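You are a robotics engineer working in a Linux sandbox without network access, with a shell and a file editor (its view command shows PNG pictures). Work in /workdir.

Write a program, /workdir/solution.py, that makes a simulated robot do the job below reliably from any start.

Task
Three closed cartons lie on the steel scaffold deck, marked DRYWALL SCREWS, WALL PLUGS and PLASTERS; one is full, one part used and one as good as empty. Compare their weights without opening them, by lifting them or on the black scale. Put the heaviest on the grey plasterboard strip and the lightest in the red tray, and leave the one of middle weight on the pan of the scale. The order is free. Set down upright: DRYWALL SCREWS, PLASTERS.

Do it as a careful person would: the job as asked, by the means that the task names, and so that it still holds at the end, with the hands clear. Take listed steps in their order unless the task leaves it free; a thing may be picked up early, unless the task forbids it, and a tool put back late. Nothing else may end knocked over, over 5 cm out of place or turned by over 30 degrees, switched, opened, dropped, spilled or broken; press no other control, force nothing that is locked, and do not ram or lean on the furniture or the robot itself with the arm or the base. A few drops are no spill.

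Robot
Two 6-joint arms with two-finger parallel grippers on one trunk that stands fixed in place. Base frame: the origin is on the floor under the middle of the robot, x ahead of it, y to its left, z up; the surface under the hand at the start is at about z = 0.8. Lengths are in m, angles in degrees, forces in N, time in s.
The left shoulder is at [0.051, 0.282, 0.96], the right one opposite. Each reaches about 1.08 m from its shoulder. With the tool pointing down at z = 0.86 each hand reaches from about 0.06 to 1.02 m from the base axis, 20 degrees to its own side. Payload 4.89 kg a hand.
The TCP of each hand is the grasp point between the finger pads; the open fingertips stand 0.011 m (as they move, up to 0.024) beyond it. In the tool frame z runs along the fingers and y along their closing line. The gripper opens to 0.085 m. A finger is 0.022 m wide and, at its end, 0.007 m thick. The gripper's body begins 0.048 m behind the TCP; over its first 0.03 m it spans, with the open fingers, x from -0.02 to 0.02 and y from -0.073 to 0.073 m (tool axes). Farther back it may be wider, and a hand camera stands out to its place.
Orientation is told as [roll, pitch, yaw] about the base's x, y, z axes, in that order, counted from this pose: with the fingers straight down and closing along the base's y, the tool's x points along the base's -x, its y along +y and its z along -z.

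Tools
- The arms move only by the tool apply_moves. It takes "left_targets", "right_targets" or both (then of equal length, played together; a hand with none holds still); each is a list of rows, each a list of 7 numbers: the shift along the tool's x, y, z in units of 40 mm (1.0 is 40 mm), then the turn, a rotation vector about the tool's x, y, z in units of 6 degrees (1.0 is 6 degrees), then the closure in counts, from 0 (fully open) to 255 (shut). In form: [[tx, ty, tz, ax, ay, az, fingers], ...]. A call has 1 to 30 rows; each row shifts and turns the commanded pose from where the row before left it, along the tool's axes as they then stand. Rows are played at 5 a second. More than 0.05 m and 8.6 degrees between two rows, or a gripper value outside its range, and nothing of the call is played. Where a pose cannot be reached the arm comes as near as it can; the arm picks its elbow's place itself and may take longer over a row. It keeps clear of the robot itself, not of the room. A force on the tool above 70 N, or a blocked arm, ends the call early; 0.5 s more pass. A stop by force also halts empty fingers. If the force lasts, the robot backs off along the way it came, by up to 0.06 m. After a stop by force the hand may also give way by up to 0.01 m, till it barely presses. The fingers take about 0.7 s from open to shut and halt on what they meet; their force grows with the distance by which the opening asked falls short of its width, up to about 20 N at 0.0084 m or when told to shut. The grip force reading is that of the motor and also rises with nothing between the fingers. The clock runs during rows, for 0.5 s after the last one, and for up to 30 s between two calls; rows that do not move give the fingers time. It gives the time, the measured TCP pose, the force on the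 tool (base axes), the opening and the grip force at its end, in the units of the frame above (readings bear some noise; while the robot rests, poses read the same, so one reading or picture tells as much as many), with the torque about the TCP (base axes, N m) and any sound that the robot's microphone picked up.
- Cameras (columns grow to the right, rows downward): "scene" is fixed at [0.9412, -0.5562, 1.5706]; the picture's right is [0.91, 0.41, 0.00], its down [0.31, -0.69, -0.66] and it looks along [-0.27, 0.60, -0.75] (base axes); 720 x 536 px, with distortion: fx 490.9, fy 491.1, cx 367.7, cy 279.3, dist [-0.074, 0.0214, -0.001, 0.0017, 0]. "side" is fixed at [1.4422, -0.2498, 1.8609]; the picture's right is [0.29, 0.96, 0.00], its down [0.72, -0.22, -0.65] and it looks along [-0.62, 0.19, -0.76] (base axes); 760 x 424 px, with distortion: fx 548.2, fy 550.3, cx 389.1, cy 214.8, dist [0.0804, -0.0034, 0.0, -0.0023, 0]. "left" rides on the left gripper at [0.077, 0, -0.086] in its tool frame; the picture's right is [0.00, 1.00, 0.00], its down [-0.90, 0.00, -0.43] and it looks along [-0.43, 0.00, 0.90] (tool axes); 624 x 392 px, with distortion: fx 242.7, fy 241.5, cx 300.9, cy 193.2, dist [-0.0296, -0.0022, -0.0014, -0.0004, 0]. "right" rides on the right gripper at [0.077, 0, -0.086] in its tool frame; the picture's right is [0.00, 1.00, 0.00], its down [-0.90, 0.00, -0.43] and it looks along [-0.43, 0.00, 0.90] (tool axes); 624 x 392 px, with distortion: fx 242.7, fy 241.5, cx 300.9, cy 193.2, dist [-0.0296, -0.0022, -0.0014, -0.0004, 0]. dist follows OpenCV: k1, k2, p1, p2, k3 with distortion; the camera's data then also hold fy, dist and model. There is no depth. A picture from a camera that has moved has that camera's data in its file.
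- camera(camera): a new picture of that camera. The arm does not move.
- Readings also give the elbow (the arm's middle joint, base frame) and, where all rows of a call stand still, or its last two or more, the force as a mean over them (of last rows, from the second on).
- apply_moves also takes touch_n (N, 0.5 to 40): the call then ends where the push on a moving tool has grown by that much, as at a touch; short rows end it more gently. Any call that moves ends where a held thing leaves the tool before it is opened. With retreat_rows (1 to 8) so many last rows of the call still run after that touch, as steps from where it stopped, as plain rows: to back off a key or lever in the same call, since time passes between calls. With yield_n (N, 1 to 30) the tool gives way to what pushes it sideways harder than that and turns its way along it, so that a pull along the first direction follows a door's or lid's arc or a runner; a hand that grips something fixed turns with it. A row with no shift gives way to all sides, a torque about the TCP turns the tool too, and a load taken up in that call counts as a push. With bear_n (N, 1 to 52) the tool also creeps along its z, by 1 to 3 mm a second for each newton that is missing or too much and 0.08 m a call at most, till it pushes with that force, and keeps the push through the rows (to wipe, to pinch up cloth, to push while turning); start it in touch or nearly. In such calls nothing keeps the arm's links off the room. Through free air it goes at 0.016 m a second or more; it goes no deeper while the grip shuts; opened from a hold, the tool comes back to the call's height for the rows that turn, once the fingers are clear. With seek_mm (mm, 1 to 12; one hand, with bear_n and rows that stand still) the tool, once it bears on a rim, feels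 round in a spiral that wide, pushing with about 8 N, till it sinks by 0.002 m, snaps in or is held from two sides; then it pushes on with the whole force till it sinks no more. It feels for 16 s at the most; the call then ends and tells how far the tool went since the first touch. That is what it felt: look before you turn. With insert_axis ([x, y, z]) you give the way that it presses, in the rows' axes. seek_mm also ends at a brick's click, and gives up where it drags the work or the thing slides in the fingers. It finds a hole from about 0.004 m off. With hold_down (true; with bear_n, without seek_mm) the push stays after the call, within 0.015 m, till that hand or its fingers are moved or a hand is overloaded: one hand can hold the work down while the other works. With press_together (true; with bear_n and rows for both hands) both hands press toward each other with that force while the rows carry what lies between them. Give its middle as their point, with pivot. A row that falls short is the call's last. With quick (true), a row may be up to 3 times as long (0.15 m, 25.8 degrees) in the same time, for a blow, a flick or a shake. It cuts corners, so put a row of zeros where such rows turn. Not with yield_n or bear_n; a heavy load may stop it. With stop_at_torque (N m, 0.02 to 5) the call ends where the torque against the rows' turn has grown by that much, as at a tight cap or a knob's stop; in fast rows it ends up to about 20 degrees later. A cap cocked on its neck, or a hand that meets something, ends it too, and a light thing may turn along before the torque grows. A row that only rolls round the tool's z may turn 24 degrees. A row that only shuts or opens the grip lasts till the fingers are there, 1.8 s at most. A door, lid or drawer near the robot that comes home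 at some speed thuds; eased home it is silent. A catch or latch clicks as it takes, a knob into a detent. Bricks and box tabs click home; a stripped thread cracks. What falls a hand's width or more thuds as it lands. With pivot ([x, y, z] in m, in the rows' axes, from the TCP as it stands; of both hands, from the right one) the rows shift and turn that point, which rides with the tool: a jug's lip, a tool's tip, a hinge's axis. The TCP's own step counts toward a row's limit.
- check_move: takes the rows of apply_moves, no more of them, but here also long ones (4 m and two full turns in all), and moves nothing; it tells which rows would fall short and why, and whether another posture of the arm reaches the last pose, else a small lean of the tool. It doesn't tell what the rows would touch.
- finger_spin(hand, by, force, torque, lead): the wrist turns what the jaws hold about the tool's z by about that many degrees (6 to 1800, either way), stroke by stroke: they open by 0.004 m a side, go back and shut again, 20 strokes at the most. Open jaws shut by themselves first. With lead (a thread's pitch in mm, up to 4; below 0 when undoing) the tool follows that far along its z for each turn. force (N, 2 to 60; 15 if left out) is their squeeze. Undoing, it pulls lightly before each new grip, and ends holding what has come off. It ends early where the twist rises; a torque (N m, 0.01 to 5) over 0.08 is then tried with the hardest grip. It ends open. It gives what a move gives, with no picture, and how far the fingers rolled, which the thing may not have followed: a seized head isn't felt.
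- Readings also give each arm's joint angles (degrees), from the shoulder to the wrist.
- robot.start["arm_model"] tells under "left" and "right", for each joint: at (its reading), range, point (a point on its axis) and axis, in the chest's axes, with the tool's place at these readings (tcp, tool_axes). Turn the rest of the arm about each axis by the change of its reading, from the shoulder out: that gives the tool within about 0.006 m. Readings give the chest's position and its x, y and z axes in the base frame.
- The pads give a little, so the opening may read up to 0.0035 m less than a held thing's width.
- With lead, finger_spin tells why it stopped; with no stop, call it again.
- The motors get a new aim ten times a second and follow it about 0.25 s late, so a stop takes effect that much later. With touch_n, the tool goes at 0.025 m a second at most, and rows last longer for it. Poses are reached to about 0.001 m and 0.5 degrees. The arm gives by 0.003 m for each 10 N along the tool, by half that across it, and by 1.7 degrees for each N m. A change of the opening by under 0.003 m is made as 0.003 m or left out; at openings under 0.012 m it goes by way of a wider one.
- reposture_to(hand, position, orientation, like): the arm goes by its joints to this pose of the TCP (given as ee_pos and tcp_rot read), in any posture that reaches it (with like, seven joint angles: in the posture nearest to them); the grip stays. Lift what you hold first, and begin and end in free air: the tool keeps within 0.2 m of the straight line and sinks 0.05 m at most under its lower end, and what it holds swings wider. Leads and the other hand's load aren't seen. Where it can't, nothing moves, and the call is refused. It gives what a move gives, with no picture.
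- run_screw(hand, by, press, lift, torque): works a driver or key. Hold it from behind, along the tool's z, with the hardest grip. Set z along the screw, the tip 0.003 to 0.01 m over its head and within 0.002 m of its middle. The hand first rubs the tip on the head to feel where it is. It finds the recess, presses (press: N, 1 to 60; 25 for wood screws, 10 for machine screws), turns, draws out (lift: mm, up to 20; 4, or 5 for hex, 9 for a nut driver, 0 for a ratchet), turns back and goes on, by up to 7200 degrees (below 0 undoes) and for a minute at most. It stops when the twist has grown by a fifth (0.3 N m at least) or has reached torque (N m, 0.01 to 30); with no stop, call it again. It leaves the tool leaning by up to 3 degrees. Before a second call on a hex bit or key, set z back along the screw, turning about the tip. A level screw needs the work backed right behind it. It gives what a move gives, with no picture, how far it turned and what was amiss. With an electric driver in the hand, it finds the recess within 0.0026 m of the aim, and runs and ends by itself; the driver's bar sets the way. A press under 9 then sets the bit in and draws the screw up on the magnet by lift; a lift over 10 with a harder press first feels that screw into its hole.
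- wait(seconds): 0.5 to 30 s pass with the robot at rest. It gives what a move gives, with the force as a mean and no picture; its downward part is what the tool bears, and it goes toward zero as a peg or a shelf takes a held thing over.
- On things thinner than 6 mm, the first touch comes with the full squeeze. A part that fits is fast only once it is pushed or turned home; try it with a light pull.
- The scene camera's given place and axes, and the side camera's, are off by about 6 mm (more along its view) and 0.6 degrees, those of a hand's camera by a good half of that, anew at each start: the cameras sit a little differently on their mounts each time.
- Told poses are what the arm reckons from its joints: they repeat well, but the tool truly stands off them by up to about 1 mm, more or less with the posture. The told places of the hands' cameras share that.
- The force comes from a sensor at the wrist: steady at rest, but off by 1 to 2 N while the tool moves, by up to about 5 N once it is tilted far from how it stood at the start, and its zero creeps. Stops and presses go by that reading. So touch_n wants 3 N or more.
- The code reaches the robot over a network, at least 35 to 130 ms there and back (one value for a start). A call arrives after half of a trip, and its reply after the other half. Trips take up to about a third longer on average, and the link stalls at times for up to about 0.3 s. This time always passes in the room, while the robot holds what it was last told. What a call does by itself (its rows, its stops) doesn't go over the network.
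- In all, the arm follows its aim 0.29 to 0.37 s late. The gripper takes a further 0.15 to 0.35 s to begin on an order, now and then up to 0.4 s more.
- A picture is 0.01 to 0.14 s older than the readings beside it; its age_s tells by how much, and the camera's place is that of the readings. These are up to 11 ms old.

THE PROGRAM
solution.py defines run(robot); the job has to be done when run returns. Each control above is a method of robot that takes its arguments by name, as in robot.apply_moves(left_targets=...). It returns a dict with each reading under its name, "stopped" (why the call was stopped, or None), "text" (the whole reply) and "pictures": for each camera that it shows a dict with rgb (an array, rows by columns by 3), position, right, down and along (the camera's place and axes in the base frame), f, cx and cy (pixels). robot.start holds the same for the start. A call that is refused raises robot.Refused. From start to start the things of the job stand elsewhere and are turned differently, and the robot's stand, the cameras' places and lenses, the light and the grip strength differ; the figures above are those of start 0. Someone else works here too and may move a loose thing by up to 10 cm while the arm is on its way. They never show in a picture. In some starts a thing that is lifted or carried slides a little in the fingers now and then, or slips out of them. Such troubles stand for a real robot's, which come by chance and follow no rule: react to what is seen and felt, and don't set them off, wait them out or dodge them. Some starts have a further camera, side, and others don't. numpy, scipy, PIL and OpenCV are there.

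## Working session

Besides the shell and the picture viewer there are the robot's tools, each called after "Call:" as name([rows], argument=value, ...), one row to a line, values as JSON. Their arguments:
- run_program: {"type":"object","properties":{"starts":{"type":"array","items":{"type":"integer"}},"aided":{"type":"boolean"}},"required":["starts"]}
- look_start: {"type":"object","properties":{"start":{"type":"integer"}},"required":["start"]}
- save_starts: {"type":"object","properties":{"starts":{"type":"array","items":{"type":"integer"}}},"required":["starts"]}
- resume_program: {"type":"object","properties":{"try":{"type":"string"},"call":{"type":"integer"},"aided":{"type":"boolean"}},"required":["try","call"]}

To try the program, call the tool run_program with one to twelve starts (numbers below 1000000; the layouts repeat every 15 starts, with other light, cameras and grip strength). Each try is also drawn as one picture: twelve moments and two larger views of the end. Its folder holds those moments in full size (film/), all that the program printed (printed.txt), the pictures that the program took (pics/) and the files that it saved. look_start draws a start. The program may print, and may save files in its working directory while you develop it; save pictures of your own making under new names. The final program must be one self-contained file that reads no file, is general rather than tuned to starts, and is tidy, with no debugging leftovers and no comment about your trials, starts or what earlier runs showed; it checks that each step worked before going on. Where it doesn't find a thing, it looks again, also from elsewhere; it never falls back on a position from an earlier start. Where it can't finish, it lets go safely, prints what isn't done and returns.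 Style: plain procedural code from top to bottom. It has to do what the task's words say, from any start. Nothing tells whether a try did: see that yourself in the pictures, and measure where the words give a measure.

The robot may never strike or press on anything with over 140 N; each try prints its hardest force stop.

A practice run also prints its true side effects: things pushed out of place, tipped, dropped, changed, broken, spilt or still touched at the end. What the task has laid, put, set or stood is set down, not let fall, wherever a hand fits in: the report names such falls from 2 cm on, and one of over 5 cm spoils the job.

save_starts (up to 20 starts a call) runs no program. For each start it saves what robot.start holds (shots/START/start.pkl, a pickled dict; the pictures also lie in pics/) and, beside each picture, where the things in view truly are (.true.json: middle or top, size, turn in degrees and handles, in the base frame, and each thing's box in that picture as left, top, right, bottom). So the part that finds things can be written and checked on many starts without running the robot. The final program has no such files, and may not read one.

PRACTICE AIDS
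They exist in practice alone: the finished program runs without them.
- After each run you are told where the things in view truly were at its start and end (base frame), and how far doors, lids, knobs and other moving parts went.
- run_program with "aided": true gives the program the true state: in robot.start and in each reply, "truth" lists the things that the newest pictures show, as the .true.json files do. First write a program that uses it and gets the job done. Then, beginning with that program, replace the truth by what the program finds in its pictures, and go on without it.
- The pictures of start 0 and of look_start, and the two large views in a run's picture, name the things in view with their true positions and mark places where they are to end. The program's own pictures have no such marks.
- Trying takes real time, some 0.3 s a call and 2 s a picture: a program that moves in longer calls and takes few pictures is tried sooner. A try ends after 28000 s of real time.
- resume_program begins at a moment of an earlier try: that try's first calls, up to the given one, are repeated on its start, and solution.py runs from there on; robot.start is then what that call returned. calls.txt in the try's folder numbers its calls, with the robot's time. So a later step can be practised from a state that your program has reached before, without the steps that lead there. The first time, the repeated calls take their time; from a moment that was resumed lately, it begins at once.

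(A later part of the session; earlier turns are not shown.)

```bash
cd /workdir; grep -h -A3 "jaws 0.0[26]" runs/004_start1/printed.txt | cut -c1-210 | head -24; grep -h -B2 -A3 "left the tool" runs/004_start*/printed.txt | cut -c1-260 | head -30; grep -h "jaws 0.0[26]" runs/004_start{4,6,13}/printed.txt | awk '{print $5, $(NF-7),$(NF-8),$(NF-9)}' | head -0; grep -h "jaws 0.0[26]" runs/004_start{4,6,13}/printed.txt | sed 's/.*jaws \([0-9.]*\).* w \([0-9.]* [0-9.]*\).*/\1 \2/' | tr '\n' ';'
```

```text
16 18.1 right jaws 0.063 [0.6399, 0.0198, 0.851] [0.1, -0.1, 0.0] F [1.5, 2.5, 0.5] w 0.0735 29.8 held [-0.  0. 11.] tilt 0  
17 19.6 right lift [0.6396, 0.0199, 0.8725] [0.0, 0.0, 0.0] F [0.0, 0.3, -10.9] w 0.0735 30.1 held [-0.  0. 11.] tilt 0  
18 20.6 right ease [0.6397, 0.02, 0.8677] [0.0, 0.0, 0.0] F [0.3, 0.3, -10.3] w 0.0735 30.0 held [-0.  0. 11.] tilt 0  
19 21.9 right wait [0.6397, 0.0199, 0.8677] [0.0, 0.0, 0.0] F [0.5, 0.1, -10.1] w 0.0735 29.4 held [-0.  0. 11.] tilt 0  
--
29 36.2 right jaws 0.063 [0.6958, -0.0946, 0.8305] [0.2, 0.0, -3.1] F [-0.8, 0.2, 1.3] w 0.0735 29.7 held [-0. -0.  0.] tilt 0  
30 37.7 right lift [0.695, -0.0949, 0.8521] [0.2, 0.1, -3.1] F [0.1, -0.3, -5.0] w 0.0735 29.7 held [-0. -0.  0.] tilt 0  
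31 38.7 right ease [0.6955, -0.0949, 0.8478] [0.2, 0.0, -3.1] F [0.4, -0.1, -4.4] w 0.0735 29.3 held [-1. -0.  1.] tilt 0  
32 40.0 right wait [0.6956, -0.0949, 0.8474] [0.2, 0.1, -3.1] F [0.7, -0.1, -4.7] w 0.0735 29.8 held [-0. -0.  0.] tilt 0  
--
42 54.8 right jaws 0.028 [0.5794, 0.1195, 0.8341] [-0.1, 0.1, 35.0] F [-0.1, 0.0, 0.3] w 0.0384 26.7 held [0. 1. 4.] tilt 0  
43 56.3 right lift [0.5794, 0.1195, 0.8556] [-0.1, 0.2, 35.0] F [0.6, -0.1, -0.7] w 0.0384 26.6 held [0. 1. 4.] tilt 0  
44 57.3 right ease [0.5794, 0.1195, 0.8512] [-0.1, 0.2, 35.0] F [0.3, 0.0, -0.4] w 0.0384 26.5 held [ 1. -0.  4.] tilt 0  
45 58.6 right wait [0.5794, 0.1195, 0.8514] [-0.1, 0.2, 35.0] F [0.4, -0.1, -0.3] w 0.038 26.6 held [0. 1. 4.] tilt 0  
--
56 78.3 left jaws 0.063 [0.6394, 0.0204, 0.852] [-0.1, -0.1, -0.1] F [-0.9, 2.8, 1.2] w 0.0735 29.7 held [-1. -0. 12.] tilt 0  
57 80.2 left lift [0.6395, 0.0205, 0.9264] [-0.1, 0.0, 0.0] F [0.1, 0.0, -11.4] w 0.0735 29.8 held [-1. -0. 12.] tilt 0  
free spot (np.float64(0.13338096210309236), array([0.73, 0.12]), 0, np.float64(0.02499999999999982))
58 82.4 left carry [0.7294, 0.1203, 0.9264] [-0.1, 0.0, 0.0] F [0.3, -0.3, -11.8] w 0.0735 29.9 held [-2. -1. 12.] tilt 0  
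--
74 98.9 left jaws 0.063 [0.7305, 0.1192, 0.8505] [0.1, -0.1, -0.1] F [0.2, 0.6, -0.2] w 0.0739 29.9 held [-0. -1. 10.] tilt 0  
75 100.7 left lift [0.7303, 0.1188, 0.9256] [-0.1, -0.1, -0.1] F [-0.3, 0.1, -0.4] w 0.0633 0.0 held [-3. -1. 86.] tilt 0 stopped in row 6 (left hand): the held thing left the tool; the commanded pose is now th
SLIP while carrying
76 102.0 left jaws 0.085 [0.7305, 0.1188, 0.9257] [-0.1, -0.1, -0.1] F [0.0, 0.0, -0.7] w 0.0851 0.1 held [-2. -1. 86.] tilt 0  
73 97.4 left wait [0.7304, 0.119, 0.8502] [-0.1, -0.1, -0.1] F [0.6, -0.1, -0.2] w 0.0851 0.0   
74 98.9 left jaws 0.063 [0.7305, 0.1192, 0.8505] [0.1, -0.1, -0.1] F [0.2, 0.6, -0.2] w 0.0739 29.9 held [-0. -1. 10.] tilt 0  
75 100.7 left lift [0.7303, 0.1188, 0.9256] [-0.1, -0.1, -0.1] F [-0.3, 0.1, -0.4] w 0.0633 0.0 held [-3. -1. 86.] tilt 0 stopped in row 6 (left hand): the held thing left the tool; the commanded pose is now the measured one 
SLIP while carrying
76 102.0 left jaws 0.085 [0.7305, 0.1188, 0.9257] [-0.1, -0.1, -0.1] F [0.0, 0.0, -0.7] w 0.0851 0.1 held [-2. -1. 86.] tilt 0  
released {'name': 'drywall screw box', 'centre': [0.733, 0.118, 0.84], 'size': [0.13, 0.075, 0.08], 'yaw': 0.0, 'tilt': 0, 'foot_top_z': [0.8, 0.88]}
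--
122 155.1 left lift [0.7297, 0.1192, 0.9251] [-0.1, -0.1, -0.1] F [-0.1, -0.3, -11.2] w 0.0735 29.8 held [-0. -1. 11.] tilt 0  
free spot (np.float64(0.18000000000000096), array([0.61, 0.02]), 0, np.float64(0.02400000000000009))
123 157.2 left carry [0.6127, 0.0223, 0.9256] [0.0, -0.3, -0.1] F [0.9, -0.3, -0.6] w 0.0633 0.0 held [-54.  35.  86.] tilt 0 stopped in row 8 (left hand): the held thing left the tool; the commanded pose is now the measured one 
SLIP while carrying
128 158.8 left jaws 0.085 [0.6125, 0.0221, 0.9257] [-0.1, -0.2, -0.1] F [0.8, 0.2, -0.8] w 0.0851 0.1 held [-54.  35.  86.] tilt 0  
released {'name': 'drywall screw box', 'centre': [0.667, 0.057, 0.84], 'size': [0.13, 0.075, 0.08], 'yaw': -5.0, 'tilt': 0, 'foot_top_z': [0.8, 0.88]}
--
136 167.9 left wait [0.6962, -0.0952, 0.831] [0.0, -0.4, -3.0] F [0.7, 0.1, -0.3] w 0.0851 0.1   
137 169.2 left jaws 0.063 [0.6961, -0.0948, 0.8314] [0.1, -0.4, -3.0] F [-0.5, 0.0, -0.3] w 0.0735 29.6 held [ 0. -1.  1.] tilt 0  
138 171.5 left lift [0.6955, -0.0949, 0.9268] [0.0, -0.4, -3.0] F [0.5, 0.3, -0.3] w 0.0633 0.1 held [ 2. -1. 97.] tilt 0 stopped in row 7 (left hand): the held thing left the tool; the commanded pose is now the measured one 
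SLIP while carrying
139 172.8 left jaws 0.085 [0.6956, -0.0949, 0.9267] [0.0, -0.4, -3.0] F [0.4, 0.3, -0.5] w 0.0851 0.0 held [ 2. -1. 97.] tilt 0  
released {'name': 'wall plug box', 'centre': [0.694, -0.096, 0.83], 'size': [0.11, 0.075, 0.06], 'yaw': -4.0, 'tilt': 0, 'foot_top_z': [0.8, 0.86]}
--
75 106.0 left wait [0.5922, -0.2248, 0.8285] [0.2, 0.0, 79.1] F [1.1, 0.0, 0.3] w 0.0853 0.1   
76 107.3 left jaws 0.063 [0.5921, -0.2246, 0.83] [0.3, 0.0, 79.1] F [2.3, -1.3, 1.3] w 0.0734 24.2 held [ 1. -0. -0.] tilt 0  
77 109.1 left lift [0.5926, -0.2257, 0.9379] [0.2, 0.0, 79.1] F [1.4, 0.4, 0.5] w 0.0632 0.1 held [  1.  -3. 108.] tilt 0 stopped in row 7 (left hand): the held thing left the tool; the commanded pose is now the measured one 
SLIP while carrying
78 110.4 left jaws 0.085 [0.5926, -0.2256, 0.9378] [0.2, 0.0, 79.1] F [1.4, 0.3, 0.0] w 0.0853 0.0 held [  1.  -3. 108.] tilt 0  
released {'name': 'wall plug box', 'centre': [0.595, -0.227, 0.83], 'size': [0.11, 0.075, 0.06], 'yaw': 80.0, 'tilt': 0, 'foot_top_z': [0.8, 0.86]}
--
87 119.5 left jaws 0.063 [0.5975, -0.2266, 0.8307] [0.2, 0.0, 80.1] F [-0.5, -1.4, 2.2] w 0.0734 25.0 held [1. 0. 1.] tilt 0  
88 121.6 left lift [0.5977, -0.2263, 0.9434] [0.2, 0.0, 80.1] F [0.8, -0.4, -5.1] w 0.0734 25.1 held [2. 0. 1.] tilt 0  
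0.063 0.0741 24.2;0.063 0.0734 25.3;0.028 0.0377 20.3;0.063 0.0734 24.7;0.063 0.0734 24.2;0.063 0.0734 25.0;0.063 0.0734 24.5;0.063 0.0734 24.8;0.028 0.0381 22.3;0.028 0.0377 22.0;0.063 0.0739 29.5;0.063 0.0736 28.6;0.028 0.039 29.0;0.063 0.0739 29.1;0.063 0.0736 28.8;0.028 0.039 28.8;0.063 0.0736 36.2;0.063 0.0733 34.7;0.063 0.0728 33.2;0.063 0.0733 34.6;0.028 0.034 20.8;
```

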